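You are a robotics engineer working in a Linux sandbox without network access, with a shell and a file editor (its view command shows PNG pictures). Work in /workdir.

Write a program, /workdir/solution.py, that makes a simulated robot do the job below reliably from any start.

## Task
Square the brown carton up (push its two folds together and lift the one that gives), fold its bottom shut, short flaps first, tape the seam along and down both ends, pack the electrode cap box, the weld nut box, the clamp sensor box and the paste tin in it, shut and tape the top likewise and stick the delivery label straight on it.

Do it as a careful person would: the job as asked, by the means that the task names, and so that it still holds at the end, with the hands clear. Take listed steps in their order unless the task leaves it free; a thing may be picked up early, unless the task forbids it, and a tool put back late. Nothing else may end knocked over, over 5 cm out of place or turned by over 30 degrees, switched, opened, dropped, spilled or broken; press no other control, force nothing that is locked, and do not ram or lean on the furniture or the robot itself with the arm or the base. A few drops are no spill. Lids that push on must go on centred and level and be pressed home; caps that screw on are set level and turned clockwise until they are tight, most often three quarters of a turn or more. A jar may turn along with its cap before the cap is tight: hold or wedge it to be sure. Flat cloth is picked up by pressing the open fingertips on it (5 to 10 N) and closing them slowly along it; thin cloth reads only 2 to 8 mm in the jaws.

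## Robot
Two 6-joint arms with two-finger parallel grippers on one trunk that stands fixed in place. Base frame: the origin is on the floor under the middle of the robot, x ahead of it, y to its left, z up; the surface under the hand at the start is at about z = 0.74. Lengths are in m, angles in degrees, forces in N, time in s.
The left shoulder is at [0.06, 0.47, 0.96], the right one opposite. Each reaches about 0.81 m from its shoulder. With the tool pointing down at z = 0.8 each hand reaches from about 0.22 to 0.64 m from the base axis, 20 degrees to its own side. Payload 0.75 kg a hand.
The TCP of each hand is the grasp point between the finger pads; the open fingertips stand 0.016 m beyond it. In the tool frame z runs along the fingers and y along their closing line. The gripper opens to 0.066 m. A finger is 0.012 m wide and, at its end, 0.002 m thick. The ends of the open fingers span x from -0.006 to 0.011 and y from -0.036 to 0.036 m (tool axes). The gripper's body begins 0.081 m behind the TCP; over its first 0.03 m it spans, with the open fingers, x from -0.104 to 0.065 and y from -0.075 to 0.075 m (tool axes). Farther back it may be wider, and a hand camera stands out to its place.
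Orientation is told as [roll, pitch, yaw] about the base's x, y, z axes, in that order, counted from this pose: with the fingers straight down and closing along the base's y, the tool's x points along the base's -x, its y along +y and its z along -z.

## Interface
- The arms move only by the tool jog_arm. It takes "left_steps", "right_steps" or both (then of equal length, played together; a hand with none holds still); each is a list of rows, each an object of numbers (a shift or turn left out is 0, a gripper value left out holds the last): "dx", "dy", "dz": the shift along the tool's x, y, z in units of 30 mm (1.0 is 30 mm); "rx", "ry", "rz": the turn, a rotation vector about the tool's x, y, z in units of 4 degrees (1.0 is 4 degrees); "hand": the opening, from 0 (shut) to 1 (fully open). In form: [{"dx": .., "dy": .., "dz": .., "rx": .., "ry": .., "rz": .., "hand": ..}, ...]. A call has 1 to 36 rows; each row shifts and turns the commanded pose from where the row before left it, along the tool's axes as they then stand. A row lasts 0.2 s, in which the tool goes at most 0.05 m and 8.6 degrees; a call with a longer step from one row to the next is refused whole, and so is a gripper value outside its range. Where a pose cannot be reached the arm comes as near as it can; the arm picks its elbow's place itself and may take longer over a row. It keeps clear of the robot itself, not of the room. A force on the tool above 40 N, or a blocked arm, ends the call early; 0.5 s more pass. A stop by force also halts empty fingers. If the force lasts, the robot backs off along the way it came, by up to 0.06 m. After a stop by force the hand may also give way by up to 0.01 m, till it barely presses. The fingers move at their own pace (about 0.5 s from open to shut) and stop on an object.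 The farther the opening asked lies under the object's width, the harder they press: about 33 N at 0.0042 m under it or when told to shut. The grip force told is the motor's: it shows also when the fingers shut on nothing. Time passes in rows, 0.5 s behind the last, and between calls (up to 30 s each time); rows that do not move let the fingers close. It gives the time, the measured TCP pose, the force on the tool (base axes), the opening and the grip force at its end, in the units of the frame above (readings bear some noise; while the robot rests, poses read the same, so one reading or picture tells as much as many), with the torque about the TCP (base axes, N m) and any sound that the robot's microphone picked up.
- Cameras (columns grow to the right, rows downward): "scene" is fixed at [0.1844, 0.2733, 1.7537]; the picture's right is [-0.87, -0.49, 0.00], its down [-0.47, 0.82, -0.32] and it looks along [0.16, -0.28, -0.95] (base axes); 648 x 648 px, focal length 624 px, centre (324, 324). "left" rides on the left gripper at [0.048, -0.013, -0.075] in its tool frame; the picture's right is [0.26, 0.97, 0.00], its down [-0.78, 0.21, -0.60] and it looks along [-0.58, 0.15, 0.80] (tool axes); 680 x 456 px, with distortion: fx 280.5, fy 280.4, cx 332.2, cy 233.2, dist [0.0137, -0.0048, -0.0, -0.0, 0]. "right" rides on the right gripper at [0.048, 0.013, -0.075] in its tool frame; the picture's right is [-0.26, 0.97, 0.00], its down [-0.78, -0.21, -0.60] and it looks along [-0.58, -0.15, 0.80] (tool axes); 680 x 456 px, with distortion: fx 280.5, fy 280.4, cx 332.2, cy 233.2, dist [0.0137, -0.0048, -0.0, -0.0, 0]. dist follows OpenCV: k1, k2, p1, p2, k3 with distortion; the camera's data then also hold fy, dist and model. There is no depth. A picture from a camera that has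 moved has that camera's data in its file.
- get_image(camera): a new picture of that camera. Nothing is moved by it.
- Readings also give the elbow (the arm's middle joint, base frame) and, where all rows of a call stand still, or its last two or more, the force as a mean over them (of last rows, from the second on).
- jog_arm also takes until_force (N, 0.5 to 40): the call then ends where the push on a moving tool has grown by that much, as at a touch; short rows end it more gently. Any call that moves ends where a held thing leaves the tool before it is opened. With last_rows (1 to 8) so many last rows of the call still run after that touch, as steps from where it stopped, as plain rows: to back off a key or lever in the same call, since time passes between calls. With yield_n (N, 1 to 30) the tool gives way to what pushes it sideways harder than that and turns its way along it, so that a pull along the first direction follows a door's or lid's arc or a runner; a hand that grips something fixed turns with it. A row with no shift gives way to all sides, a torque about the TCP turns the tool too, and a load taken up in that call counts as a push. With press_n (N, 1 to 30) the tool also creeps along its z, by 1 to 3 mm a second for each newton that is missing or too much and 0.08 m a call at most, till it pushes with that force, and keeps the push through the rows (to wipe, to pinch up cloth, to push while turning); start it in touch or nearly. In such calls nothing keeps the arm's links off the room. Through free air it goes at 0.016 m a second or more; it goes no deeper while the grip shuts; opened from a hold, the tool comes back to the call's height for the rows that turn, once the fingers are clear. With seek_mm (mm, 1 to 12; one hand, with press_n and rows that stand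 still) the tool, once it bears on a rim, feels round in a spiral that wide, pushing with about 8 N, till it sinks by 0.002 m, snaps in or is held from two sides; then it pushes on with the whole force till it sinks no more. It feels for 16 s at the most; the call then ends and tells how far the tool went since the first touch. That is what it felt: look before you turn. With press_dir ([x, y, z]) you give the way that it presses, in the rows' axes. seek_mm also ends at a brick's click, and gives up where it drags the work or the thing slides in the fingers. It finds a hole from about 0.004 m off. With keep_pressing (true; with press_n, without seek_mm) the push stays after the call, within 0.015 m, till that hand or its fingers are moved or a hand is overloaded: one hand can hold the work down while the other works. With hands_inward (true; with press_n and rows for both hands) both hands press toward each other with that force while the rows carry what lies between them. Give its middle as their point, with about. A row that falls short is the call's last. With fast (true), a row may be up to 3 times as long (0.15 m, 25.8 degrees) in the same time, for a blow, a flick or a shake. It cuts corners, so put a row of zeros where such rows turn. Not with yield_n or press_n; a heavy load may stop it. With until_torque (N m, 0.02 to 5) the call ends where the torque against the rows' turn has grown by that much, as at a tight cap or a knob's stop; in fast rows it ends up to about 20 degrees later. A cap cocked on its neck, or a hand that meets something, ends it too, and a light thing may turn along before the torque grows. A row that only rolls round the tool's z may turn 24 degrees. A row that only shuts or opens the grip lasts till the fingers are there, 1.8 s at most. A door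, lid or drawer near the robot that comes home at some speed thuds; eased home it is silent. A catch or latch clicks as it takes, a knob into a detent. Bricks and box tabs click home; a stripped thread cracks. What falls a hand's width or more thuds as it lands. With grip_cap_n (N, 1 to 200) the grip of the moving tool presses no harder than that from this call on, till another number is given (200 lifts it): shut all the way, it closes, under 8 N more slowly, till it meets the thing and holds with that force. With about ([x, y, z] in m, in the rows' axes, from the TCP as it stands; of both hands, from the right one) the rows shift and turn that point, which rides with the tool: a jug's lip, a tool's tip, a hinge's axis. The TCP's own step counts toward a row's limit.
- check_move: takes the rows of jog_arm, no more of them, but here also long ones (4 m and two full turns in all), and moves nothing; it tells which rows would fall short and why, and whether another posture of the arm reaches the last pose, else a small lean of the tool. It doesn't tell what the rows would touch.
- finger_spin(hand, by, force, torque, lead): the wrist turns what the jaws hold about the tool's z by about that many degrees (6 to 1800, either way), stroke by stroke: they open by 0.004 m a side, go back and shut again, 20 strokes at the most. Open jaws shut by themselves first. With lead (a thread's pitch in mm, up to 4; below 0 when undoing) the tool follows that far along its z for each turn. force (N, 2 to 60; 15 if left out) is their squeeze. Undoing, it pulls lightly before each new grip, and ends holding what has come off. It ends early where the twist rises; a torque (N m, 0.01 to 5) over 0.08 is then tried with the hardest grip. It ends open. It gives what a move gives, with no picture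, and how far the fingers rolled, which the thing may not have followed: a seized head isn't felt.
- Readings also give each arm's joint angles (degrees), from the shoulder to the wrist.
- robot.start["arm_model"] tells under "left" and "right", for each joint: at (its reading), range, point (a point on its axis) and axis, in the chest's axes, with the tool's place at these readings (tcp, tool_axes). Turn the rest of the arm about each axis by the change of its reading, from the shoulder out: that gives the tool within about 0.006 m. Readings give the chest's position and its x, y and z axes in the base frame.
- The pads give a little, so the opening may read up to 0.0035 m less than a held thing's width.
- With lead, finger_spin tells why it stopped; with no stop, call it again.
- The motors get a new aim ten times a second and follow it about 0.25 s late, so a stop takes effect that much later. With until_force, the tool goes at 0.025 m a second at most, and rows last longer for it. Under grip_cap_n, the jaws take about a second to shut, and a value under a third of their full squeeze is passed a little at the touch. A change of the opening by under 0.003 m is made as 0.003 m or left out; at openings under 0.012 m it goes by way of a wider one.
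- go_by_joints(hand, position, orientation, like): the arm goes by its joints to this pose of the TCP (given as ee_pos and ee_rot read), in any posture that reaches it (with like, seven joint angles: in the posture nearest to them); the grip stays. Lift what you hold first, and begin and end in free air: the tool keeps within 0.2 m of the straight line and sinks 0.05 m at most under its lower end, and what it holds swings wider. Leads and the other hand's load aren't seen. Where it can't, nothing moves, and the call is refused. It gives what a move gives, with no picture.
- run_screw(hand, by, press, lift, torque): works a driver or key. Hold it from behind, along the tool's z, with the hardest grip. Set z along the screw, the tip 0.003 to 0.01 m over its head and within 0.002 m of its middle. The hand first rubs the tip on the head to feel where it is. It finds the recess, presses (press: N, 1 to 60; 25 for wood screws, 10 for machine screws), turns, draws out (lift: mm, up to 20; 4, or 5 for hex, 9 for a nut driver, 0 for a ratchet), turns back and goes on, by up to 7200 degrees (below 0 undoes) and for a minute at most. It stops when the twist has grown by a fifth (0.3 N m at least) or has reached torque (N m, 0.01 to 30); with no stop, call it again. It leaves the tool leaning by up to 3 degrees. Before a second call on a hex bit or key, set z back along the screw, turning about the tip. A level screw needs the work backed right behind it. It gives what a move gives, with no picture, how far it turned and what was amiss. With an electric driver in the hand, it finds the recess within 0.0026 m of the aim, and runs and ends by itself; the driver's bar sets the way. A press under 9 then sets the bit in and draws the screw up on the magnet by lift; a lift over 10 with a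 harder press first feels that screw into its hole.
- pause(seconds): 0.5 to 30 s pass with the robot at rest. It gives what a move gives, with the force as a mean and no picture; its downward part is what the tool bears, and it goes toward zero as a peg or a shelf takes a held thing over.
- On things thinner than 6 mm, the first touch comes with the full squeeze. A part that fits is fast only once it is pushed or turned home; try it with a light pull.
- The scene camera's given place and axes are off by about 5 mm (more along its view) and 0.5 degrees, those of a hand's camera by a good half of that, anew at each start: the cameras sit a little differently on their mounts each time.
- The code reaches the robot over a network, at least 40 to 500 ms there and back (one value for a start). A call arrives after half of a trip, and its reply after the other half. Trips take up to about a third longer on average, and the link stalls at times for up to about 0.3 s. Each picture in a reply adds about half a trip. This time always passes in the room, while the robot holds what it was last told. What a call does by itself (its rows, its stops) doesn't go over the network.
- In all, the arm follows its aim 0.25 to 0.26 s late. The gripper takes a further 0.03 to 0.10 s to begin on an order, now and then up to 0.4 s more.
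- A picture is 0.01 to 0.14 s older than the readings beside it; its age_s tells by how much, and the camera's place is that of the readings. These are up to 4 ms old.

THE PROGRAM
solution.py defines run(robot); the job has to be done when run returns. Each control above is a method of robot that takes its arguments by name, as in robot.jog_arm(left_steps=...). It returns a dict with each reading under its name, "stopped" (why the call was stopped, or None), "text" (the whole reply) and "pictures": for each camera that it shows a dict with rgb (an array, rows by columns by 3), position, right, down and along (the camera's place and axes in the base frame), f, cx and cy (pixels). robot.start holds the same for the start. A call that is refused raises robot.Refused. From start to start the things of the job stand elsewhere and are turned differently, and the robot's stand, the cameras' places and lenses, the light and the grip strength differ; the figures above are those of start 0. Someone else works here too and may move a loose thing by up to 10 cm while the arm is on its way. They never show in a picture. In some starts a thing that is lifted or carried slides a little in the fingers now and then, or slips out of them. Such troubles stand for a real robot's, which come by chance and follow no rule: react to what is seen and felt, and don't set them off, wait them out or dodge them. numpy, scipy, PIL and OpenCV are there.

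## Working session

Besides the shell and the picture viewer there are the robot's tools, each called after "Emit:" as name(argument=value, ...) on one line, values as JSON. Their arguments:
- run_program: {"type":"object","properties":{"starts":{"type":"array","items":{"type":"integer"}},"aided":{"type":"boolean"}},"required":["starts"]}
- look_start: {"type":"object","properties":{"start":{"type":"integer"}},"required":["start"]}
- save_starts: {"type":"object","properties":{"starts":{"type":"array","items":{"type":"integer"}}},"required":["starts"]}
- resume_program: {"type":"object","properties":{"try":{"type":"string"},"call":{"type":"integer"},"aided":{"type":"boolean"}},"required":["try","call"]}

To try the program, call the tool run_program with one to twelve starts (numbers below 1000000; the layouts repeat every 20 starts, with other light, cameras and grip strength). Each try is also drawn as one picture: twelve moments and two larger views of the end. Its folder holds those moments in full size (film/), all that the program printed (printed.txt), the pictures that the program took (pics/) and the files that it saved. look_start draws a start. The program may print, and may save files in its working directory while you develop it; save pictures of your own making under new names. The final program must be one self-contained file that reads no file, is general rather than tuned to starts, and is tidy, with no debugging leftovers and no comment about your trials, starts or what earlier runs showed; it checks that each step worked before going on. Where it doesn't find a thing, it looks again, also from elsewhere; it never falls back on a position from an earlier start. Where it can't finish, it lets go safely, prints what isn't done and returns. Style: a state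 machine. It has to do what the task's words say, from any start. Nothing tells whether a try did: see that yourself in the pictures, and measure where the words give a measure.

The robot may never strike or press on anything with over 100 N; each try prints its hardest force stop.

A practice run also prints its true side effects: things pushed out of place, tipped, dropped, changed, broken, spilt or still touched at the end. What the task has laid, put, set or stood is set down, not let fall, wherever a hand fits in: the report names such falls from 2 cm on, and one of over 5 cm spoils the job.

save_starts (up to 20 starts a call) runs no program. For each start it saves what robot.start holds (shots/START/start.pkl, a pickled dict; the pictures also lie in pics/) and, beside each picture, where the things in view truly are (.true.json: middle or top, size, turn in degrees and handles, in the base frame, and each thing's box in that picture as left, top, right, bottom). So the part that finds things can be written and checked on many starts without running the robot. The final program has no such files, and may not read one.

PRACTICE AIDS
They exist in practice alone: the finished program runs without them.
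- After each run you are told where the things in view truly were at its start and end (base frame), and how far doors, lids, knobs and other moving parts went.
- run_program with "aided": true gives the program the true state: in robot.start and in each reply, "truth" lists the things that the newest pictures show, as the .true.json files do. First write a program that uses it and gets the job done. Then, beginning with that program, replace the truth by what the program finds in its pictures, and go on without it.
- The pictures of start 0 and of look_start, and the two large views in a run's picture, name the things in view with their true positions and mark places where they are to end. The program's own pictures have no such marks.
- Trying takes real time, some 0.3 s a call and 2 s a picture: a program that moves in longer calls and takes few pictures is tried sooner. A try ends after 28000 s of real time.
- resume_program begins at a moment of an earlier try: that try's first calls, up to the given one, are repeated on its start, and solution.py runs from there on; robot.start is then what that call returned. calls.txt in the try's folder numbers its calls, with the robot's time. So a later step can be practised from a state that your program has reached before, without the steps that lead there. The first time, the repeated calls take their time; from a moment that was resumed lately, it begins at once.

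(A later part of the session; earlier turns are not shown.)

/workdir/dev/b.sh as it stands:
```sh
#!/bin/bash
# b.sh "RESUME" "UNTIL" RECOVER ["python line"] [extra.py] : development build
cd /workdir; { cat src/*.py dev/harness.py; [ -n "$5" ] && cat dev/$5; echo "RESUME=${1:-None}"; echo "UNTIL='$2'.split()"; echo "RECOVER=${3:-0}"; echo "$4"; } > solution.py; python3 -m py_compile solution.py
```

```bash
cd /workdir; cat src/50_ways.py src/60_bench.py src/65_hands.py
```

```text
# ---------------------------------------------------------------- the hands' ways

SKIMMING, FEELING = 0.0015, 0.008


def leaning(side, tilt, spin=0.0):
    """Tool axes that point `tilt` degrees from straight down toward the other arm, closing along x till spun."""
    s = SIDES[side]
    return axes_zx((0, s * sind(tilt), -cosd(tilt)), vec(0, -s * cosd(tilt), -sind(tilt))) @ turn(spin * Z)


def opening_way(side, carton, goal, pitch, along):
    """Feel for the table; squeeze the lying carton's folds; lift the right one a little; swing it up, dragging the underside to `goal`."""
    tip = vec(0.011 if pitch < 0 else 0.0025, 0, 0.016)
    start, underside = carton.spread, carton.underside()

    def key(angle, force, gap=0.0, height=0.0, down=0, pace=0.008):
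        frame = underside.toward(goal, np.interp(angle, (max(start, 37), max(start + 1, 75)), (0, 1)))
        upper = vec(along, -LENGTH / 2 - WIDTH * cosd(angle), CARD + WIDTH * sind(angle))
        lower = vec(along, LENGTH / 2, CARD)
        if side == "left":
            point, force = lower + (0, 0.002 + gap, SKIMMING - CARD), min(force, 14)
            R = from_euler((np.interp(angle, (60, 90), (-30, -42)), pitch, -10 * (pitch < 0)))
        else:
            point, R, down = upper - (0, 0.005 + gap, 0.01), from_euler((10 - 0.15 * angle, pitch, 0)), 0
        return Key(frame @ tool_at(point + height * Z, R, tip), 0, frame.R @ (SIDES[side] * force * unit(lower - upper) - down * Z), pace)

    angles, forces = (4, 8, 12, 16, 22, 30, 37, 45, 55, 65, 75, 83, 90), (18, 22, 18, 14, 11, 8, 6, 5, 4, 4, 3, 3, 3)
    feel = [key(start, 0, 0.02, 0.07), key(start, 0, 0.014, 0.01, pace=0.012), key(start, 0, 0.014, -FEELING, pace=0.003)]
    squeeze = [key(start, 0, 0.014, 0.008), key(start, 0, 0.012, pace=0.004), key(start, 0, pace=0.004),
               key(start, min(np.interp(start, angles, forces), 14), down=2)]
    swing = [(angle, key(angle, force, down=2)) for angle, force in zip(angles, forces) if angle > start]
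    return [feel, squeeze + [key for angle, key in swing if angle < 5], [key for angle, key in swing if 5 < angle < 35],
            [key for angle, key in swing if angle > 35]]


def creasing_way(underside, pitch, along, farthest=135):
    """The right hand bears on the lying carton's upper right fold; it rocks that past square, so that it stays square."""
    def key(angle, press, off=0.0):
        radial = vec(0, -cosd(angle), sind(angle))
        fold = vec(along, -LENGTH / 2 - 0.002 - off, 0.0055 + off) + WIDTH * radial
        return Key(underside @ tool_at(fold, from_euler((-30, pitch, 0)), vec(0.0025, 0.005, 0.0013)), 0, -press * underside.R @ radial, 0.008)

    return [[key(93, 0), key(96, 5)], [key(angle, 5) for angle in np.linspace(105, farthest, 4)],
            [key(angle, 0) for angle in np.linspace(farthest, 88, 5)] + [key(88, 0, 0.03)]]


def carrying_way(side, start, end, contact, roll, spin):
    """Pinch the carton between its end walls, lift it, roll it about its length and set it down.

    `start` and `end` are the level poses of its middle, `contact` is where the hands bear, counted from
    there. The left hand is a pivot; the right one turns the carton with its two open fingers.
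    """
    s = SIDES[side]

    def key(middle, rolled=0.0, force=14.0, gap=0.002, pace=0.012):
        point = turn(rolled * Y) @ contact - s * (LENGTH / 2 + CARD / 2 + gap) * Y
        if side == "left" or not roll:
            R, opening = leaning(side, 50, spin), 0
        else:
            R, opening = turn((spin + rolled) * Y) @ leaning(side, 90 - 12 * cosd(spin + rolled)), 0.055
        return Key(middle @ tool_at(point, R), opening, s * force * middle.R[:, 1], pace)

    height = 0.95 if roll else start.p[2] + 0.025
    lifted, above = (Pose((*pose.p[:2], height), pose.R) for pose in (start, end))
    turning = lifted.toward(above, 0.5) if not roll else Pose((max(end.p[0], 0.36), *above.p[1:]), start.toward(end, 0.5).R)
    keys = [key(start, force=0, gap=0.025), key(start, force=0, pace=0.006), key(start), key(start), key(lifted)]
    keys += [key(turning, rolled) for rolled in np.linspace(0, roll, 1 + abs(roll) // 30)]
    return [keys + [key(above, roll), key(end + 0.012 * Z, roll), key(end + -0.001 * Z, roll, pace=0.005),
                    key(end, roll, 0), key(end, roll, 0, 0.025, 0.006)]]


def short_flap_way(side, carton, tilt):
    """Fold a short flap in with one finger, rolling the hand so that the other brings the front flap over it; draw out."""
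    s = SIDES[side]
    wall = carton.flap(1, side, 0) @ Pose(R=turn(s * 90 * Z))

    def key(angle, spin=0, opening=FULL_OPENING, gap=0.004, inward=0, down=0, out=0.0, pace=0.015):
        radius = np.interp(angle, (0, 90), (0.05, 0.035))
        tip = vec(-0.034, s * (radius * sind(angle) - gap * cosd(angle) - out), radius * cosd(angle) + gap * sind(angle) + 0.4 * out)
        pose = Pose(wall(tip), carton.pose.R @ leaning(side, tilt, s * spin)) @ Pose((0, s * (opening / 2 + 0.001), -0.016))
        return Key(pose, opening, wall.R @ vec(0, s * inward, -down), pace)

    outside, inside = key(90, 90, gap=0.008, out=0.09, pace=0.01), key(90, 90, gap=0.008, pace=0.01)
    keys = [outside, inside]
    if not carton.short_flaps_in():
        keys = [key(0, gap=0.03), key(0, gap=0.008, pace=0.01)]
        keys += [key(angle, inward=np.interp(angle, (0, 42, 98), (0, 4, 0)), down=6 * angle / 98) for angle in range(7, 99, 7)]
        keys += [key(98, spin, gap=0.002, down=6) for spin in (30, 60)]
    keys += [key(98, 90, opening, gap=0.002, down=6) for opening in (FULL_OPENING, 0.022, 0.022)]
    return [keys, [key(98, 90, gap=0.002, down=4), inside, outside]]


def back_flap_way(carton, slant):
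    """The right hand comes round the back flap's edge; swings it most of the way down; slips off it."""
    def key(angle, opening, out=0.0, down=0):
        flap = carton.flap(1, "back", angle)
        ahead = cosd(slant) * flap.R[:, 1] - sind(slant) * flap.R[:, 2]
        return Key(Pose(flap(0, -0.115, 0.066) - out * ahead, axes_zy(ahead, flap.R[:, 0])), opening, -down * Z, 0.012)

    start = min(carton.flaps[2], 70)
    return [[key(start, 0.04, 0.05), key(start, 0.04)], [key(angle, 0, down=4) for angle in np.linspace(start, 75, 7)[1:]],
            [key(75, 0.012), key(75, 0.012), key(75, 0.012, 0.05)]]


def front_flap_way(carton, tilt):
    """One finger of the left hand swings the front flap down while the other comes over the back flap; both press them shut."""
    R = carton.pose.R @ leaning("left", tilt)

    def key(angle, gap=0.004, down=0):
        tip = carton.flap(1, "front", angle)(gap, -0.085, np.interp(angle, (35, 75), (0.068, 0.056)))
        return Key(tool_at(tip, R, vec(0, -FULL_OPENING / 2 - 0.001, 0.016)), FULL_OPENING, -down * Z, 0.01)

    return [[key(30, 0.025)] + [key(angle, down=down) for angle, down in zip(np.linspace(30, 75, 7), np.linspace(1, 8, 7))],
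            [Key(tool_at(carton.pose(0, 0.085, HALF_HEIGHT + 0.002), R), FULL_OPENING, -18 * Z, 0.004)]]


def steadying_way(carton, across, along, tilt, bearing, spin):
    """The left hand bears on a long flap, clear of the seam."""
    R = carton.pose.R @ turn(bearing * Z) @ leaning("left", tilt, spin)
    return [[Key(tool_at(carton.pose(across, along, HALF_HEIGHT + height), R), 0, -down * Z, pace)
             for height, down, pace in ((0.03, 0, 0.01), (0.002, 0, 0.008), (0.002, 18, 0.008))]]


def taping_way(carton, grip, near, far):
    """The tape gun's way: up the right end; along the seam to the middle; on till it touches the left end; down that; away.

    `grip` is the tool's pose in the gun's axes, `near` and `far` are the gun's leans at the two ends. Going down, the
    roller is apt to dig in, so it bears lightly, and is eased off and pressed on again after each short stretch.
    """
    def key(y, z, lean, push=(0, 0), pace=0.008):
        gun = Pose(R=axes_zx(-X, vec(0, -sind(lean), -cosd(lean))))
        return Key(carton.pose @ Pose((0, y, z)) @ gun @ Pose(-ROLLER) @ grip, None, carton.pose.R @ vec(0, *push), pace)

    end, top = HALF_LENGTH + ROLLER_RADIUS, HALF_HEIGHT + ROLLER_RADIUS
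    stations = HALF_HEIGHT - vec(0.016, 0.029, 0.042, 0.055)
    low = stations[-1]
    rising = [key(-end - 0.03, low + 0.01, near), key(-end, low, near, pace=0.006), key(-end, low, near, (7, 0)),
              key(-end, top, near, (7, 3), 0.005), key(-end + 0.004, top + 0.01, near + 10, (4, 3), 0.004),
              key(-HALF_LENGTH + 0.01, top + 0.01, -15, (3, 0), 0.004)]
    along = [key(-HALF_LENGTH + 0.014, top, -5, (2, -9), 0.004), key(0, top, -5, (1, -9))]
    corner = [(HALF_LENGTH + 0.02 * cosd(angle), HALF_HEIGHT + 0.02 * sind(angle)) for angle in (75, 45, 15)]
    onward = [key(HALF_LENGTH - 0.008, top, -5, (1, -9))]
    onward += [key(y, z, lean, pace=0.004) for (y, z), lean in zip(corner, np.linspace(-5, far, 5)[1:4])]
    onward += [key(end + 0.01, stations[0], far, pace=0.005), key(end, stations[0], far, (-7, 0), 0.004)]
    down = []
    for above, below in zip(stations, stations[1:]):
        down += [key(end, above, far, (-2, 0)), key(end, below, far, (-3, 0), 0.004), key(end + 0.005, below, far, pace=0.004),
                 key(end, below, far, (-7, 0), 0.003)]
    away = [key(end + 0.005, low, far), key(end + 0.035, low + 0.01, 45), key(end + 0.06, low + 0.05, 25),
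            key(end + 0.06, top + 0.1, 0, pace=0.012)]
    return [rising, along, onward, down, away]


def lowering_way(pose, opening, height=0.08):
    """Come straight down to a pose."""
    return [[Key(pose + height * Z, opening), Key(pose + 0.02 * Z, opening, pace=0.012), Key(pose, opening, pace=0.005)]]


def packing_way(carton, item, grip, spin, lean):
    """Lower an item into its corner of the carton, with the hand leaning toward the middle."""
    across, along = item.slot
    _, width, height = item.size
    R = turn(-across * 19 * Y) @ turn(along * lean * X) @ turn(spin * Z)
    rest = vec(across * 0.039, along * 0.052, 2 * CARD - HALF_HEIGHT + (np.abs(R[2]) @ item.size) / 2)
    return [[Key(carton.pose @ Pose(rest * (inward, inward, 1) + rise * Z, R) @ grip, None, pace=pace)
             for inward, rise, pace in ((0.5, 0.21, 0.015), (0.85, 0.09, 0.012), (1, 0.015, 0.01), (1, 0, 0.004))]]


# ---------------------------------------------------------------- what lies on the bench

class Bench:
    """What the cameras have shown of the things on the table."""

    def __init__(self, robot, arms):
        self.robot, self.arms = robot, arms
        self.errors, self.tones = {}, {}
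        self.carton = self.gun = self.label = None
        self.items = packing_list()
        self.fixtures, self.feeder, self.doubts = [BACK_WALL], [], []

    def picture(self, camera):
        picture = self.robot.get_image(camera=camera)["pictures"][camera]
        view = View(camera, picture, self.arms[camera].angles if camera in SIDES else None)
        if self.errors:
            view.correct(self.errors[camera])
            view.table = self.tones[camera]
        return view

    def pictures(self, *cameras):
        return [self.picture(camera) for camera in ("scene", *cameras)]

    def calibrate(self, views):
        """Find the errors of the arms and cameras from overlapping views. Gives the landmarks seen."""
        places, sightings = landmarks(views)
        if len(places) < 100:
            raise Failed("the pictures have too little in common")
        errors, places, agreeing = adjust(views, places, sightings)
        self.errors = dict(zip(CAMERAS, errors))
        for camera in CAMERAS:
            own = [view for view in views if view.camera == camera]
            self.tones[camera] = table_tone(own)
            for view in own:
                view.table = self.tones[camera]
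        for side in SIDES:
            self.arms[side].recalibrate(self.errors[side][:6], self.errors[side][6:9])
        return places[~np.isnan(places[:, 0])]

    def things(self, *without):
        """The solids of all that stands on the table."""
        solids = self.fixtures + self.feeder
        if "items" not in without:
            solids += [item.solid() for item in self.items if item.pose and item not in without]
        if self.carton and "carton" not in without:
            solids += self.carton.solids()
        if self.gun and "gun" not in without:
            solids += [part.moved(self.gun) for part in GUN_PARTS]
        if self.label and "label" not in without:
            solids.append(Solid(self.label, LABEL_SIZE))
        return solids

    def find_leaflet(self, spots):
        """The leaning leaflet, as the plane on which most of the high landmarks lie."""
        spots = spots[(spots[:, 2] > TABLE + 0.09) & (spots[:, 2] < TABLE + 0.28) & (spots[:, 0] > 0.4) & (spots[:, 1] < 0.15)]
        best = (0, None, None)
        for yaw in range(-30, 31, 2):
            R = turn(yaw * Z) @ turn(LEAFLET_LEAN * Y)
            local = (spots - TABLE * Z) @ R
            near = np.abs(local[:, 0] - local[:, :1]) < 0.005
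            if len(spots) and near.sum(1).max() > best[0]:
                best = (near.sum(1).max(), R, local[near[near.sum(1).argmax()]])
        count, R, local = best
        if count < 15:
            return False
        depth, (low, high) = np.median(local[:, 0]), np.percentile(local[:, 1], (2, 98))
        slack = max(LEAFLET_WIDTH - (high - low), 0.02) * 0.6
        foot = Pose(TABLE * Z + level((0, 0, 0), heading(R[:, 0]))(depth / cosd(LEAFLET_LEAN) * X), R)
        self.fixtures.append(span((0, 0.2), (low - slack, high + slack), (0, LEAFLET_HEIGHT)).moved(foot))
        return True

    def find_item(self, item, views):
        place = locate(views, "white", item.label, place_of(item.pose), [0] if item.round else range(0, 180, 10), 0.1, item.colour)
        if place is not None:
            item.pose = item.resting(place)
        return place is not None

    def find_gun(self, views):
        place = locate(views, "red", lambda place: gun_pieces(gun_resting(place)), place_of(self.gun), range(0, 360, 8), 0.5, reach=0.012)
        if place is not None:
            self.gun = gun_resting(place)
        return place is not None

    def find_label(self, views):
        place = locate(views, "white", lambda place: [Solid(label_resting(place), LABEL_SIZE).corners()], place_of(self.label),
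                       range(-90, 90, 6), 0.6)
        if place is not None:
            self.label = label_resting(place)
            self.feeder = [FEEDER.moved(self.label)]
        return place is not None

    def find_flat_carton(self, views):
        flat = Carton((0, 0, 0), lying=True, spread=FLAT)
        place = locate(views, "card", lambda place: flat.changed(place=place).pieces(), self.carton and self.carton.place,
                       range(-60, 61, 4), 0.5, reach=0.012)
        if place is not None:
            self.carton = flat.changed(place=place)
        return place is not None

    def expect(self, carton, *otherwise):
        """Note how the carton should be after a move, and how else it may be till it is seen again."""
        self.carton, self.doubts = carton, list(otherwise)

    def find_carton(self, views):
        """Fit each shape that the carton may have, and keep the one that covers most card and least else."""
        def fitted(carton, place):
            def shaped(values):
                return carton.changed(place=values[:3], spread=values[3], flaps=values[4:])

            doubt = [0.01, 0.01, 4, 0.5 if carton.sealed else 6] + [0.1 if carton.lying else 6] * 4
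            values, shares = fit(views, "card", lambda values: shaped(values).pieces(), [*place, carton.spread, *carton.flaps], doubt, 0.02)
            return np.sort(shares)[-2:].mean(), shaped(values)

        def searched(carton):
            yaws = carton.place[2] + np.arange(-40, 41, 5)
            place, _ = search(views[0], "card", lambda place: carton.changed(place=place).pieces(), carton.place, 0.16, yaws, cell=0.004)
            return carton.place if place is None else place

        guesses = [self.carton] + self.doubts
        found = [fitted(guess, guess.place) for guess in guesses]
        if max(share for share, _ in found) < 0.85:
            found += [fitted(guess, searched(guess)) for guess in guesses]
        share, carton = max(found, key=lambda option: sum(coverage(view, "card", option[1].pieces()) for view in views))
        if share > 0.6:
            self.expect(carton)
        return share > 0.6

    def find_grip(self, views, grip):
        """The right tool's pose in the axes of the gun that it holds, which was `grip`; None if the views do not show it."""
        def shifted(values):
            return grip @ Pose(values[:3], turn(values[3:]))

        def pieces(values):
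            return gun_pieces(self.arms.right.pose @ shifted(values).inverse(), True)

        found = [fit(views, "gun", pieces, (0, 0, 0, 0, droop, 0), (0.005, 0.002, 0.003, 1, 5, 1.5), 0.02) for droop in (0, 14, 28, 42)]
        values, shares = max(found, key=lambda option: sum(coverage(view, "gun", pieces(option[0])) for view in views))
        return shifted(values) if shares.max() > 0.6 else None

    def untaped(self, views):
        """The parts of the seam and the end walls that, in all views which face them, look like the card beside them."""
        def contrast(view, point, normal):
            spots = self.carton.pose(point + np.outer(np.r_[-0.012:0.0121:0.004, -0.06:-0.039:0.005, 0.04:0.061:0.005], X))
            pixels = view.pixels(spots)
            if not view.shows(pixels).all() or unit(view.pose.p - spots[0]) @ self.carton.pose.R @ normal < 0.2:
                return 0
            strip, *flanks = (np.median(part, 0) for part in np.split(sample(tones(view), pixels[None])[0], (7, 12)))
            return min(norm((strip - flank) * (1, 1, 0.4)) for flank in flanks)

        stations = {"seam": [(vec(0, y, HALF_HEIGHT), Z) for y in np.linspace(-0.105, 0.105, 8)],
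                    **{side + " end": [(vec(0, -s * HALF_LENGTH, HALF_HEIGHT - depth), -s * Y) for depth in (0.015, 0.035)]
                       for side, s in SIDES.items()}}
        print({part: [[round(contrast(view, *station),2) for view in views] for station in stations[part]] for part in stations})
        return [part for part in stations if any(max(contrast(view, *station) for view in views) < 0.12 for station in stations[part])]


# ---------------------------------------------------------------- planning and looking

PARK = vec(-55, -42, 122, 0, 80, 0)


class Way:
    """A hand's keys in stages, with what was chosen for them, how well the arm gets through them, and its joint path."""

    def __init__(self, side, stages=(), choice=None, merit=-np.inf, path=None):
        self.side, self.stages, self.choice, self.merit, self.path = side, list(stages), choice, merit, path

    def moved(self, shift):
        stages = [[Key(shift @ key.pose, key.opening, shift.R @ key.push, key.pace) for key in stage] for stage in self.stages]
        return Way(self.side, stages, self.choice, self.merit, self.path)


def first_good(options, merit=lambda option: option.merit, good=0.8):
    """The first option that is good enough, else the best one."""
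    best = None
    for option in options:
        if best is None or merit(option) > merit(best):
            best = option
        if merit(best) > good:
            break
    return best


def least_merit(ways):
    return min(way.merit for way in ways)


class Hands:
    """Chooses the hands' ways among the things on the bench, and takes hands and cameras where they are needed."""

    def __init__(self, robot):
        self.arms = Arms(robot)
        self.bench = Bench(robot, self.arms)

    def choose(self, side, make, choices, clear, touched=(), good=0.8, holding=None):
        """The way `make(choice)` for the first of the choices that the arm manages well, else for the best.

        `holding` tells what the hand will hold by then, if not what it holds now.
        """
        clear, touched = Crowd(clear), Crowd(list(touched) + FURNITURE)
        arm, best = copy.copy(self.arms[side]), Way(side)
        if holding:
            arm.load, arm.width = holding, holding.width
        for choice in choices:
            stages = make(choice)
            merit, path = arm.rehearse(sum(stages, []), clear, touched, best.merit)
            if merit > best.merit:
                best = Way(side, stages, choice, merit, path)
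            if merit > good:
                break
        return best

    def enter(self, *ways):
        """Take the hands to where their ways begin."""
        for way in ways:
            if way.merit < 0:
                raise Failed(f"the {way.side} hand cannot get at its work")
        for way in ways:
            self.arms.travel(way.side, way.path[0], self.bench.things(), way.stages[0][0].opening)

    def follow(self, *ways):
        """Go through the next stage of each way, in step."""
        self.arms.follow(**{way.side: way.stages.pop(0) for way in ways})

    def shift(self, side, shift, opening=None):
        """Move a hand straight by so much, no longer pushing."""
        goal = self.arms[side].goal
        self.arms.follow(**{side: [Key(goal), Key(goal + shift, opening, pace=0.012)]})

    def watch(self, side, target, offset):
        """Take a hand's camera to about `offset` from the target, with the target clear of the fingers."""
        arm, things = self.arms[side], self.bench.things()
        crowd = Crowd(things + FURNITURE + self.arms[other(side)].solids())
        toward = unit((shoulder(side) - target - offset) * (1, 1, 0))
        options = []
        for detour in (0 * Z, 0.06 * Z, 0.06 * toward, 0.06 * toward + 0.07 * Z, 0.14 * toward, 0.14 * toward + 0.1 * Z, 0.24 * toward):
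            eye = target + offset + detour
            for roll in range(0, 360, 15):
                camera = Pose(eye, axes_zx(target - eye, vec(1, 0.2, 0.1)) @ turn(roll * Z) @ turn(-20 * X))
                q = arm.reach(camera @ CAMERA_ON_TOOL[side].inverse())
                if q is not None and comfort(q) > 0.6:
                    options.append((norm((q - arm.q) * (1, 1, 1, 0.6, 0.6, 0.4)) + 1000 * norm(detour), q))
        for _, q in sorted(options, key=lambda option: option[0]):
            if arm.clearance(q, crowd, FULL_OPENING) > 0.035:
                return self.arms.travel(side, q, things, FULL_OPENING)
        self.park(side)

    def park(self, side):
        self.arms.travel(side, PARK, self.bench.things(), FULL_OPENING)

    def look_round(self, name, find, target, *sides):
        """Find a thing near the target with the scene camera and these hands' cameras, from one place after another."""
        for bearing, distance, height in ((0, 0.28, 0.22), (30, 0.2, 0.3), (-30, 0.3, 0.28)):
            for side in sides:
                self.watch(side, target, turn(SIDES[side] * (bearing - 100) * Z) @ vec(distance, 0, height))
            if find(self.bench.pictures(*sides)):
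                return
        raise Failed(f"the {name} is not to be seen")

    def approach(self, name, find, where, plan):
        """Take the hands to the ways that `plan` gives, and give these once the thing is seen to be still there."""
        confirmed = False
        for _ in range(4):
            ways, before = plan(), where()
            sides = [way.side for way in ways]
            self.enter(*ways)
            seen = find(self.bench.pictures(*sides))
            if confirmed and not seen:
                return ways
            if not seen:
                self.look_round(name, find, before.p, *sides)
            distance, angle = before.gap(where())
            confirmed = distance < 0.012 and angle < 6
            if confirmed and seen:
                return [way.moved(where() @ before.inverse()) for way in ways]
        raise Failed(f"the {name} does not stay in its place")
```

```bash
cd /workdir; cat src/70_job.py
```

```text
# ---------------------------------------------------------------- the job

SURVEY = np.array([[56, 26, 78, -25, 60, 126], [44, 22, 81, -11, 56, -91], [73, 31, 92, -69, 67, -109], [66, -30, 118, -33, 70, -22],
                   [-36, 7, 134, 63, 90, -38], [-23, 12, 101, 63, 96, 27], [-27, -15, 150, 82, 60, 138]], float)
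UNSEEN = [span((0.1, 0.8), (-0.8, 0.8), (TABLE, 0.83)), span((0.5, 0.85), (-0.7, 0.7), (TABLE, 0.88)),
          span((0.58, 0.85), (-0.7, 0.7), (TABLE, 1.03)), BACK_WALL]
WORK_SPOTS = [(x, y, yaw) for x in (0.375, 0.355) for yaw in (12, 16) for y in (-0.175, -0.16, -0.195)]
UPRIGHT = [(0, 0)]
SLANTED = [(0, 0), (20, 0), (-20, 0), (40, 0), (-40, 0), (0, 15), (0, -15), (25, 15), (-25, 15), (25, -15), (-25, -15), (55, 0), (-55, 0)]


def held_gun(grip):
    return Load("gun", grip, 0.02, GUN_PARTS, GUN_MASS, GUN_CENTRE, ROLLER)


def held_item(item, grip):
    return Load(item, grip, item.size[1], [item.solid(Pose())], 0.1)


class Job(Hands):
    """The state machine: each state looks, acts, and names the state that checks its work and goes on."""

    def __init__(self, robot):
        super().__init__(robot)
        self.robot, self.failures = robot, Counter()
        self.done = []
        self.spot = self.holding = self.gun_home = None

    # ------------------------------------------------------------ getting ready

    def survey(self):
        """Look over the bench with both hands, calibrate arms and cameras, and find all things."""
        arms, bench, views = self.arms, self.bench, []
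        arms.travel("left", PARK, UNSEEN)
        aside = vec(5, -3, 0, 0, -4, 25) * (0, 1, -1)[self.failures["survey"] % 3]
        for side in ("right", "left"):
            for q in SURVEY + aside:
                arms.travel(side, q, UNSEEN, margin=0.04)
                views.insert(0, bench.picture(side))
            arms.travel(side, PARK, UNSEEN)
        views.insert(0, bench.picture("scene"))
        spots = bench.calibrate(views)
        found = {"leaflet": bench.find_leaflet(spots), "carton": bench.find_flat_carton(views), "tape gun": bench.find_gun(views),
                 "label": bench.find_label(views), **{item.name: bench.find_item(item, views) for item in bench.items}}
        for name in found:
            if not found[name]:
                raise Failed(f"the {name} is not to be seen")
        return "clear"

    def clear(self):
        """Move aside any item that lies where the carton or the hands have to go."""
        bench = self.bench
        self.spot = self.spot or self.choose_spot()
        needed = [span((-0.125, 0.125), (-0.16, 0.175), (0, 0.3)).moved(level((*self.spot[:2], TABLE), self.spot[2]))]
        if bench.carton.lying:
            ways = self.opening_ways("items")
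            needed += bench.carton.solids() + bench.carton.opened(ways[0].choice[0], 135).solids()
            needed += [solid for way in ways for q in way.path or () for solid in self.arms[way.side].solids(q, 0)]
        needed = Crowd(needed)
        for item in sorted(self.loose_items(), key=lambda item: -item.pose.p[1]):
            if needed.distance(item.solid().skin(0.015)) < 0.006:
                places = [(x, y) for x in np.arange(0.24, 0.5, 0.04) for y in np.arange(0.08, 0.5, 0.04)]
                places = [place for place in places if needed.distance(drum((*place, TABLE + 0.02), 0.055, 0.04)) > 0.01]
                self.move_item(item, sorted(places, key=lambda place: norm(place - vec(0.26, 0.1))))
                return "clear"
        return "square" if bench.carton.lying else "fold_short"

    def choose_spot(self):
        """The place for the carton at which both hands and the tape gun reach all of it best."""
        fixed = self.bench.things("carton", "items")

        def merit(spot):
            merits = []
            for carton in (Carton(spot), Carton(spot, sealed=True)):
                merits += [way.merit for way in self.short_flap_ways(carton, fixed)]
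                merits += [self.taping(carton, GUN_GRIP, fixed).merit]
            return min(merits)

        return first_good(((spot, merit(spot)) for spot in WORK_SPOTS), lambda option: option[1], 0.6)[0]

    def loose_items(self):
        return [item for item in self.bench.items if item.pose]

    # ------------------------------------------------------------ the carton

    def look_at_carton(self):
        self.look_round("carton", self.bench.find_carton, self.bench.carton.middle.p, "left", "right")
        return self.bench.carton

    def approach_carton(self, plan):
        bench = self.bench
        find = bench.find_flat_carton if bench.carton.spread == FLAT else bench.find_carton
        return self.approach("carton", find, lambda: bench.carton.middle, plan)

    def opening_ways(self, *without):
        carton, things = self.bench.carton, self.bench.things("carton", *without)
        x, y, yaw = place_of(carton.underside())
        goals = [level((np.clip(x, 0.34, 0.38), np.clip(y - 0.03, -0.24, aside), TABLE), np.clip(yaw, -5, 12)) for aside in (-0.19, -0.21, -0.17)]

        def ways(goal):
            choices = [(goal, pitch, along) for pitch in (0, -15, -30, -40) for along in (-0.01, -0.03, 0.015)]
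            return [self.choose(side, lambda choice: opening_way(side, carton, *choice)
                                + (creasing_way(*choice) if side == "right" else []), choices, things) for side in SIDES]

        return first_good(map(ways, goals), least_merit, 0.6)

    def felt_height(self, side):
        """How much higher than expected a hand has met the table; zero if it has not met it."""
        held_up = (self.arms[side].pose.p - self.arms[side].goal.p)[2]
        return held_up - FEELING + SKIMMING if held_up > 0.0015 else 0.0

    def square(self):
        """Open the carton into a tube and crease it so that it stays square."""
        arms, bench = self.arms, self.bench
        left, right = self.approach_carton(self.opening_ways)
        self.follow(left, right)
        left, right = (way.moved(Pose(self.felt_height(way.side) * Z)) for way in (left, right))
        flat, back_down = bench.carton, {way.side: way.stages[0][::-1] for way in (left, right)}
        bench.expect(flat.opened(left.choice[0], 90), flat, flat.opened(left.choice[0], 60))
        self.follow(left, right)
        while flat.spread < 5 and norm(arms.right.push) < 29 and max(norm(arms.left.force), norm(arms.right.force)) < 33:
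            arms.follow(right=[Key(arms.right.goal, 0, arms.right.push + 3 * unit(arms.right.push))])
        self.follow(left, right)
        if norm(arms.left.pose(FINGERTIP) - arms.right.pose(FINGERTIP)) > norm(arms.left.goal(FINGERTIP) - arms.right.goal(FINGERTIP)) + 0.008:
            arms.follow(**back_down)
            bench.expect(flat)
            raise Failed("the fold does not give")
        self.follow(left, right)
        bench.expect(bench.carton, bench.carton.opened(bench.carton.underside(), 62))
        self.follow(right)
        self.shift("left", vec(0, 0.03, 0.004))
        self.shift("left", vec(-0.02, 0.08, 0.1))
        self.follow(right)
        self.robot.pause(seconds=20)
        self.follow(right)
        return "stand"

    def carry(self, end, roll, contacts):
        """Carry the carton between both hands, rolling it by so much, till it stands as `end` does."""
        bench = self.bench

        def ways(contact):
            spins = {"left": (70, 40, 0, 110, 180), "right": (-90, -80, -70, 90) if roll == 90 else (roll, 0)}
            return [self.choose(side, lambda spin: carrying_way(side, bench.carton.middle, end.middle, vec(*contact), roll, spin),
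                                spins[side], bench.things("carton")) for side in SIDES]

        both = self.approach_carton(lambda: first_good(map(ways, contacts), least_merit, 0.6))
        bench.expect(end, bench.carton)
        self.follow(*both)

    def stand(self):
        """Stand the squared carton on its top flaps, so that its bottom is up."""
        carton = self.look_at_carton()
        if not carton.lying:
            return "fold_short"
        if abs(carton.spread - 90) > 9:
            self.note_failure("square", "the carton has sprung back")
            return "clear"
        self.tick("square the carton up")
        self.carry(Carton(self.spot, spread=carton.spread), 90, [(-0.02, 0, 0.025), (-0.02, 0, 0.04), (0, 0, 0.025)])
        return "fold_short"

    def short_flap_ways(self, carton, things):
        return [self.choose(side, lambda tilt: short_flap_way(side, carton, tilt), (62, 58, 54), things) for side in SIDES]

    def fold_short(self):
        """Fold both short flaps in and the front flap over them; the left hand stays there."""
        bench = self.bench
        carton = self.look_at_carton()
        if carton.lying:
            return "stand"
        self.holding, right = self.approach_carton(lambda: self.short_flap_ways(bench.carton, bench.things("carton")))
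        bench.expect(bench.carton.changed(flaps=(73, 89, carton.flaps[2], 92)), bench.carton)
        self.follow(self.holding, right)
        self.follow(right)
        self.look_round("carton", bench.find_carton, carton.middle.p, "right")
        if not bench.carton.short_flaps_in() or bench.carton.flaps[0] < 45:
            raise Failed("the short flaps have sprung up")
        return "fold_long"

    def fold_long(self):
        """Fold both long flaps down; the left hand stays on them."""
        arms, bench = self.arms, self.bench

        def approach(side, way, choices):
            return self.approach_carton(lambda: [self.choose(side, lambda choice: way(bench.carton, choice), choices, bench.things("carton"))])[0]

        back = approach("right", back_flap_way, (20, 10, 30))
        self.follow(back)
        arms.grip("right", 0)
        if not 0.001 < arms.right.width < 0.009:
            raise Failed("the right hand has missed the back flap")
        bench.expect(bench.carton.changed(flaps=(43, 89, 74, 89)))
        self.follow(back)
        self.follow(self.holding)
        front = approach("left", front_flap_way, (42, 35, 50))
        bench.expect(*(bench.carton.changed(flaps=(front, 90, back, 90)) for front in (90, 43) for back in (90, 42)))
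        for way in (front, back, front):
            self.follow(way)
        self.look_round("carton", bench.find_carton, bench.carton.middle.p, "right")
        if bench.carton.flaps.min() < 75:
            raise Failed("the long flaps are not shut")
        return "fetch_gun"

    # ------------------------------------------------------------ taping

    def gun_way(self, gun, opening):
        def way(twist):
            return lowering_way(gun @ Pose(GUN_GRIP.p, turn(twist * Z) @ GUN_GRIP.R), opening, 0.08 if opening else 0.14)

        return self.choose("right", way, (0, 5, -5, 10, -10, 15, -15, 20, -20), self.bench.things("gun"), good=0.35)

    def fetch_gun(self):
        arms, bench = self.arms, self.bench
        self.look_round("tape gun", bench.find_gun, bench.gun(0.05, 0, 0), "right")
        way, = self.approach("tape gun", bench.find_gun, lambda: bench.gun, lambda: [self.gun_way(bench.gun, 0.046)])
        self.follow(way)
        arms.grip("right", 0)
        if not 0.014 < arms.right.width < 0.028:
            raise Failed("the right hand has missed the tape gun")
        self.gun_home, bench.gun, arms.right.load = bench.gun, None, held_gun(GUN_GRIP)
        self.shift("right", 0.14 * Z)
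        return "tape"

    def taping(self, carton, grip, things):
        """The gun's whole way over the carton."""
        return self.choose("right", lambda leans: taping_way(carton, grip, *leans),
                           [(near, far) for far in (60, 56, 52) for near in (-50, -58, -43)], things, holding=held_gun(grip))

    def roll(self, way):
        """The gun's next stage; gives how far from its goal the roller has come to rest."""
        gun = self.arms.right
        self.follow(way)
        miss = gun.pose(gun.load.point) - gun.goal(gun.load.point)
        if norm(miss) > 0.025:
            raise Failed("the tape gun has caught on the carton")
        return miss

    def tape(self):
        """Run a strip up the right end, along the seam and down the left end."""
        arms, bench = self.arms, self.bench
        carton, things = bench.carton, bench.things("carton")
        self.enter(self.taping(carton, GUN_GRIP, things))
        arms.right.load = held_gun(bench.find_grip(bench.pictures("left", "right"), GUN_GRIP) or GUN_GRIP)
        way = self.taping(carton, arms.right.load.grip, things)
        self.enter(way)
        arms.sounds.clear()
        self.roll(way)
        self.roll(way)
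        if not arms.sounds["rip"]:
            raise Failed("no tape comes off the roll")
        gun = [solid for q in arms.right.line(arms.right.q, sum(way.stages, [])) or () for solid in arms.right.solids(q)]
        steady = self.choose("left", lambda choice: steadying_way(carton, *choice),
                             [(0.068, 0.1, tilt, bearing, spin) for bearing in (-30, -45, -15) for spin in (-90, 0)
                              for tilt in (65, 72, 55)], things + gun)
        self.shift("left", vec(0, 0.01, 0.03))
        self.enter(steady)
        self.follow(steady)
        along = carton.pose.R[:, 1]
        way = way.moved(Pose(self.roll(way) @ along * along))
        self.roll(way)
        self.roll(way)
        self.shift("left", 0.04 * Z)
        return "return_gun"

    def return_gun(self):
        arms, bench = self.arms, self.bench
        way = self.gun_way(self.gun_home, None)
        self.enter(way)
        self.follow(way)
        arms.grip("right", 0.046)
        bench.gun, arms.right.load = arms.right.goal @ GUN_GRIP.inverse(), NOTHING
        self.shift("right", 0.08 * Z)
        return "check_tape"

    def check_tape(self):
        bench = self.bench
        carton = self.look_at_carton()
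        if carton.flaps.min() < 80:
            raise Failed("the flaps have opened")
        for side, s in SIDES.items():
            self.watch(side, carton.pose(0, -s * HALF_LENGTH, 0.02), carton.pose.R @ vec(0, -s * 0.2, 0.16))
        bare = bench.untaped(bench.pictures("left", "right"))
        if bare:
            raise Failed("there is no tape on the " + bare[0])
        self.tick("shut and tape the top" if carton.sealed else "shut and tape the bottom")
        return "label" if carton.sealed else "turn_over"

    def turn_over(self):
        """Turn the carton onto its taped bottom."""
        carton = self.bench.carton
        self.carry(Carton(self.spot, spread=180 - carton.spread, sealed=True), -180, [(0, 0, -0.015), (0, 0, -0.03), (0, 0, 0)])
        return "pack"

    # ------------------------------------------------------------ the items

    def approach_item(self, item, plan):
        return self.approach(item.name, lambda views: self.bench.find_item(item, views), lambda: item.pose, plan)[0]

    def handling(self, side, item, tilts, onward):
        """The ways to take an item and to put it down, which `onward(side, load)` gives, for the grip that suits both."""
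        things = self.bench.things(item)

        def ways(grip):
            taking = self.choose(side, lambda grip: lowering_way(item.pose @ grip, FULL_OPENING), [grip], things)
            return [taking, onward(side, held_item(item, grip)) if taking.merit > 0 else taking]

        return first_good(map(ways, item.grips(tilts)), least_merit, 0.5)

    def take(self, item, plan):
        """Grip an item and lift it; gives the hand and its load."""
        way = self.approach_item(item, lambda: plan()[:1])
        arm = self.arms[way.side]
        self.follow(way)
        self.arms.grip(way.side, 0)
        if abs(arm.width - item.size[1] + 0.001) > 0.005:
            raise Failed(f"the {way.side} hand has missed the {item.name}")
        arm.load = held_item(item, way.choice)
        item.pose = None
        self.shift(way.side, 0.08 * Z)
        return way.side, arm.load

    def put(self, way):
        """Set the item in the hand down at the end of the way, and leave it."""
        arm = self.arms[way.side]
        item, opening = arm.load.thing, min(arm.load.width + 0.012, FULL_OPENING)
        back = [Key(key.pose, opening, pace=0.012) for key in way.stages[0][-2::-1]]
        self.enter(way)
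        self.follow(way)
        self.arms.grip(way.side, opening)
        item.pose, arm.load = item.resting(place_of(arm.goal @ arm.load.grip.inverse())), NOTHING
        self.arms.follow(**{way.side: back})

    def move_item(self, item, places, suits=lambda pose: True):
        """Take an item to the first of the places that is free and suits."""
        things = self.bench.things(item)
        crowd = Crowd(things + FURNITURE[1:])
        poses = (item.resting((*place, yaw)) for place in places for yaw in range(0, 180, 30))
        poses = list(islice((pose for pose in poses if crowd.distance(item.solid(pose).skin(0.02)) > 0.025 and suits(pose)), 24))

        def setting(side, load):
            flips = [pose @ level(0 * Z, flip) for pose in poses for flip in (0, 180)]
            return self.choose(side, lambda pose: lowering_way(pose @ load.grip, None), flips, things, holding=load)

        def plan():
            return first_good((self.handling(side, item, SLANTED, setting) for side in SIDES), least_merit, 0.4)

        self.put(setting(*self.take(item, plan)))

    def packing(self, side, load):
        carton, item = self.bench.carton, load.thing
        choices = [(spin, lean) for lean in (5, 10, 0) for spin in np.arange(90, 450, 30 if item.round else 180)]
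        return self.choose(side, lambda choice: packing_way(carton, item, load.grip, *choice), choices,
                           self.bench.things(item, "carton"), carton.solids(), 0.5, load)

    def pack(self):
        """Put the next item into the carton; the left hand first brings it into the right one's reach if need be."""
        bench = self.bench
        if not self.loose_items():
            return "fold_short"
        self.look_at_carton()
        item = min(self.loose_items(), key=lambda item: norm(item.pose.p - shoulder("right")))

        def plan():
            return self.handling("right", item, UPRIGHT, self.packing)

        def suits(pose):
            return self.choose("right", lambda grip: lowering_way(pose @ grip, FULL_OPENING), item.grips(UPRIGHT), bench.things(item)).merit > 0.5

        if plan()[0].merit < 0.4:
            places = [(x, y) for y in np.arange(0.0, 0.1, 0.015) for x in np.arange(0.22, 0.33, 0.02)]
            self.move_item(item, sorted(places, key=lambda place: norm(place - vec(0.25, 0.04))), suits)
        self.park("left")
        self.put(self.packing(*self.take(item, plan)))
        item.pose = None
        self.tick("pack the " + item.name)
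        return "pack"

    def label(self):
        return None

    # ------------------------------------------------------------ running

    def tick(self, step):
        if step not in self.done:
            self.done.append(step)

    def note_failure(self, state, reason):
        print(f"{state}: {reason}")
        self.failures[state] += 1
        if self.failures[state] > 3:
            raise Failed(reason)

    def step(self, state):
        return getattr(self, state)()

    def run(self, state="survey"):
        while state:
            state = self.step(state)


def run(robot):
    Job(robot).run()
```

```bash
cd /workdir; dev/b.sh "('089_start7',192)" "fold_long" 0; cat dev/x2.py; tail -20 runs/089_start7/log.txt
```

```text
_p=Hands.follow
def fo(self,*w):
    _p(self,*w)
    if STATE[0]: snap(self); print('  #%d t%d'%(self.robot.n,self.robot.t),true_carton(self.robot.truth),dg(self.arms.left.force),dg(self.arms.right.force))
Hands.follow=fo
STATE=[1]
   #152 grip[4,0,-3][0,1,1] w21.7 roller[-9,-112,72] est[-5,-106,68] goal[0,-114,74] F [2,2,-8] (369,-175,14.7) z876 sp87.9 b[90,90,90,90]
   NOTE #153 t384 heard: rip, rip, rip
   #154 grip[4,0,-3][0,1,0] w21.7 roller[-4,3,66] est[-2,5,60] goal[0,0,65] F [-1,-7,4] (369,-175,14.7) z876 sp87.9 b[90,90,90,90]
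   #155 enter l 1.0 (0.068,0.1,65,-30,-90)
   NOTE #158 t404 heard: rip, rip, rip, rip
   #159 grip[2,4,-4][0,0,-1] w21.7 roller[-1,137,37] est[3,136,32] goal[0,136,37] F [-1,26,-6] (369,-175,14.3) z876 sp87.9 b[90,90,90,90]
   NOTE #160 t412 heard: rip, rip
   #161 grip[2,4,-4][0,1,-1] w21.7 roller[1,136,-2] est[2,136,-7] goal[0,136,-2] F [-1,24,-10] (369,-175,14.3) z876 sp87.9 b[90,90,90,90]
   NOTE #162 t417 heard: snap
   #163 grip[5,1,-3][0,2,-2] w21.7 roller[-1,198,171] est[-1,197,163] goal[0,196,165] F [1,17,-1] (369,-175,14.3) z876 sp87.9 b[90,90,90,90]
#164 t420 cpu1 pic12 == return_gun
   #164 enter r 1.0 0
#172 t453 cpu1 pic12 == check_tape
   #177 t460 carton ok (363,-177,14.1) sp89 [94,87,92,90] | (369,-176,14.7) z876 sp87.9 b[90,90,90,90]
{'seam': [[0.52, 0.43, 0.13], [0.49, 0.47, 0.09], [0.47, 0.49, 0.07], [0.47, 0.53, 0.13], [0.45, 0.55, 0.26], [0.41, 0.56, 0.31], [0.39, 0.57, 0.37], [0.39, 0.58, 0.41]], 'left end': [[0, 0.44, 0], [0, 0.4, 0]], 'right end': [[0, 0, 0.45], [0, 0, 0.38]]}
#182 t466 cpu2 pic18 == turn_over
   #182 enter l 0.9 70 r 0.7 -180
   #189 t484 carton ok (364,-177,14.3) sp88 [94,86,94,90] | (369,-176,14.7) z876 sp87.9 b[90,90,90,90]
#192 t505 cpu2 pic21 == pack
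end #192 t505 cpu2
```

Emit:
resume_program(try="089_start7", call=192, aided=true)

```text
start 7: the program ran to its end; ended at 552 s after 20 calls; force stops 0; side effects: none; picture: runs/090_start7/film.png
truly, at the start (base frame, m): brown carton middle [0.335, -0.165, 0.742], turned -90.0 degrees; electrode cap box middle [0.25, 0.025, 0.754], turned -2.0 degrees; brown carton inside top [0.29, -0.165, 0.828], turned -90.0 degrees; weld nut box middle [0.396, 0.162, 0.759], turned -178.0 degrees; clamp sensor box middle [0.402, 0.024, 0.757], turned 55.0 degrees; paste tin middle [0.276, 0.214, 0.758], turned 58.0 degrees; delivery label middle [0.5, 0.075, 0.815], turned -90.0 degrees; brown carton back top flap middle [0.429, -0.335, 0.752], turned to 0.0 degrees (shut 90.0, open 0.0); brown carton back wall middle [0.335, -0.335, 0.752], turned to 178.0 degrees (shut 90.0, open 0.0); leaflet middle [0.669, -0.27, 0.873], turned -90.0 degrees; brown carton front top flap middle [0.429, -0.165, 0.742], turned to 0.0 degrees (shut 90.0, open 0.0); brown carton left top flap middle [0.425, -0.13, 0.749], turned to 0.0 degrees (shut 90.0, open 0.0); brown carton left wall middle [0.335, -0.13, 0.749], turned to 2.0 degrees (shut 90.0, open 0.0); brown carton back bottom flap middle [0.241, -0.335, 0.752], turned to 0.0 degrees (shut 90.0, open 0.0); red tape gun middle [0.374, -0.566, 0.769], turned 10.0 degrees; brown carton front bottom flap middle [0.241, -0.165, 0.742], turned to 0.0 degrees (shut 90.0, open 0.0)
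truly, at the end (base frame, m): brown carton middle [0.388, -0.173, 0.89], turned -78.0 degrees; electrode cap box middle [0.407, 0.243, 0.754], turned 0.0 degrees; brown carton inside top [0.349, -0.181, 0.801], turned -78.0 degrees; weld nut box middle [0.396, 0.162, 0.759], turned -178.0 degrees; clamp sensor box middle [0.285, 0.321, 0.757], turned 0.0 degrees; delivery label middle [0.5, 0.075, 0.815], turned -90.0 degrees; brown carton right top flap middle [0.293, -0.318, 0.906], turned to 0.1 degrees (shut 90.0, open 0.0); brown carton left top flap middle [0.241, -0.08, 0.906], turned to -0.1 degrees (shut 90.0, open 0.0); brown carton front top flap middle [0.331, -0.185, 0.963], turned to 0.4 degrees (shut 90.0, open 0.0); brown carton left wall middle [0.296, -0.068, 0.835], turned to 89.9 degrees (shut 90.0, open 0.0); brown carton back top flap middle [0.199, -0.214, 0.855], turned to 0.3 degrees (shut 90.0, open 0.0); brown carton right wall middle [0.348, -0.306, 0.835], turned to 89.9 degrees (shut 90.0, open 0.0); brown carton left bottom flap middle [0.335, -0.104, 0.797], turned to 87.4 degrees (shut 90.0, open 0.0); brown carton right bottom flap middle [0.368, -0.258, 0.797], turned to 87.4 degrees (shut 90.0, open 0.0); brown carton back wall middle [0.256, -0.202, 0.781], turned to 90.1 degrees (shut 90.0, open 0.0); brown carton front bottom flap middle [0.41, -0.168, 0.808], turned to 51.2 degrees (shut 90.0, open 0.0)
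truly, parts that move: brown carton back top flap turns from 90 (shut) to 0 (open) degrees: 0 at the start, 0 to 0.3 on the way, 0.3 at the end; brown carton back wall turns from 90 (shut) to 0 (open) degrees: 178 at the start, 90.1 to 178 on the way, 90.1 at the end; brown carton front top flap turns from 90 (shut) to 0 (open) degrees: 0 at the start, -1.2 to 0.4 on the way, 0.4 at the end; brown carton left top flap turns from 90 (shut) to 0 (open) degrees: 0 at the start, -0.1 to 0 on the way, -0.1 at the end; brown carton left wall turns from 90 (shut) to 0 (open) degrees: 2 at the start, 2 to 89.9 on the way, 89.9 at the end; brown carton back bottom flap turns from 90 (shut) to 0 (open) degrees: 0 at the start, 0 to 90.3 on the way, 51.5 at the end; brown carton front bottom flap turns from 90 (shut) to 0 (open) degrees: 0 at the start, 0 to 90.3 on the way, 51.2 at the end; brown carton left bottom flap turns from 90 (shut) to 0 (open) degrees: 90 at the start, 87.3 to 90 on the way, 87.4 at the end
```

```bash
cd /workdir; cat runs/090_start7/log.txt; cat runs/090_start7/printed.txt; ls runs/090_start7 runs/090_start7/pics | head -60
```

```text
#192 t0 cpu0 pic0 == pack
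   #199 t519 carton NO (375,-175,12.0) sp91 [0,0,0,0] | (322,-188,12.3) z835 sp89.9 b[51,87,52,87]
   #204 t533 carton NO (375,-175,12.0) sp91 [0,0,0,0] | (322,-188,12.3) z835 sp89.9 b[51,87,52,87]
   #209 t548 carton NO (375,-175,12.0) sp91 [0,0,0,0] | (322,-188,12.3) z835 sp89.9 b[51,87,52,87]
   FAILED #209 the carton is not to be seen ['pack', 'look_at_carton', 'look_round']
(322,-188,12.3) z835 sp89.9 b[51,87,52,87]
end #212 t548 cpu2
runs/090_start7:
calls.txt
carton_199.pkl
carton_204.pkl
carton_209.pkl
film
film.png
log.txt
pics
printed.txt
solution.py
state_192.pkl

runs/090_start7/pics:
240_scene.json
240_scene.png
241_left.json
241_left.png
242_right.json
242_right.png
245_scene.json
245_scene.png
246_left.json
246_left.png
247_right.json
247_right.png
250_scene.json
250_scene.png
251_left.json
251_left.png
252_right.json
252_right.png
253_scene.json
253_scene.png
254_left.json
254_left.png
255_right.json
255_right.png
```

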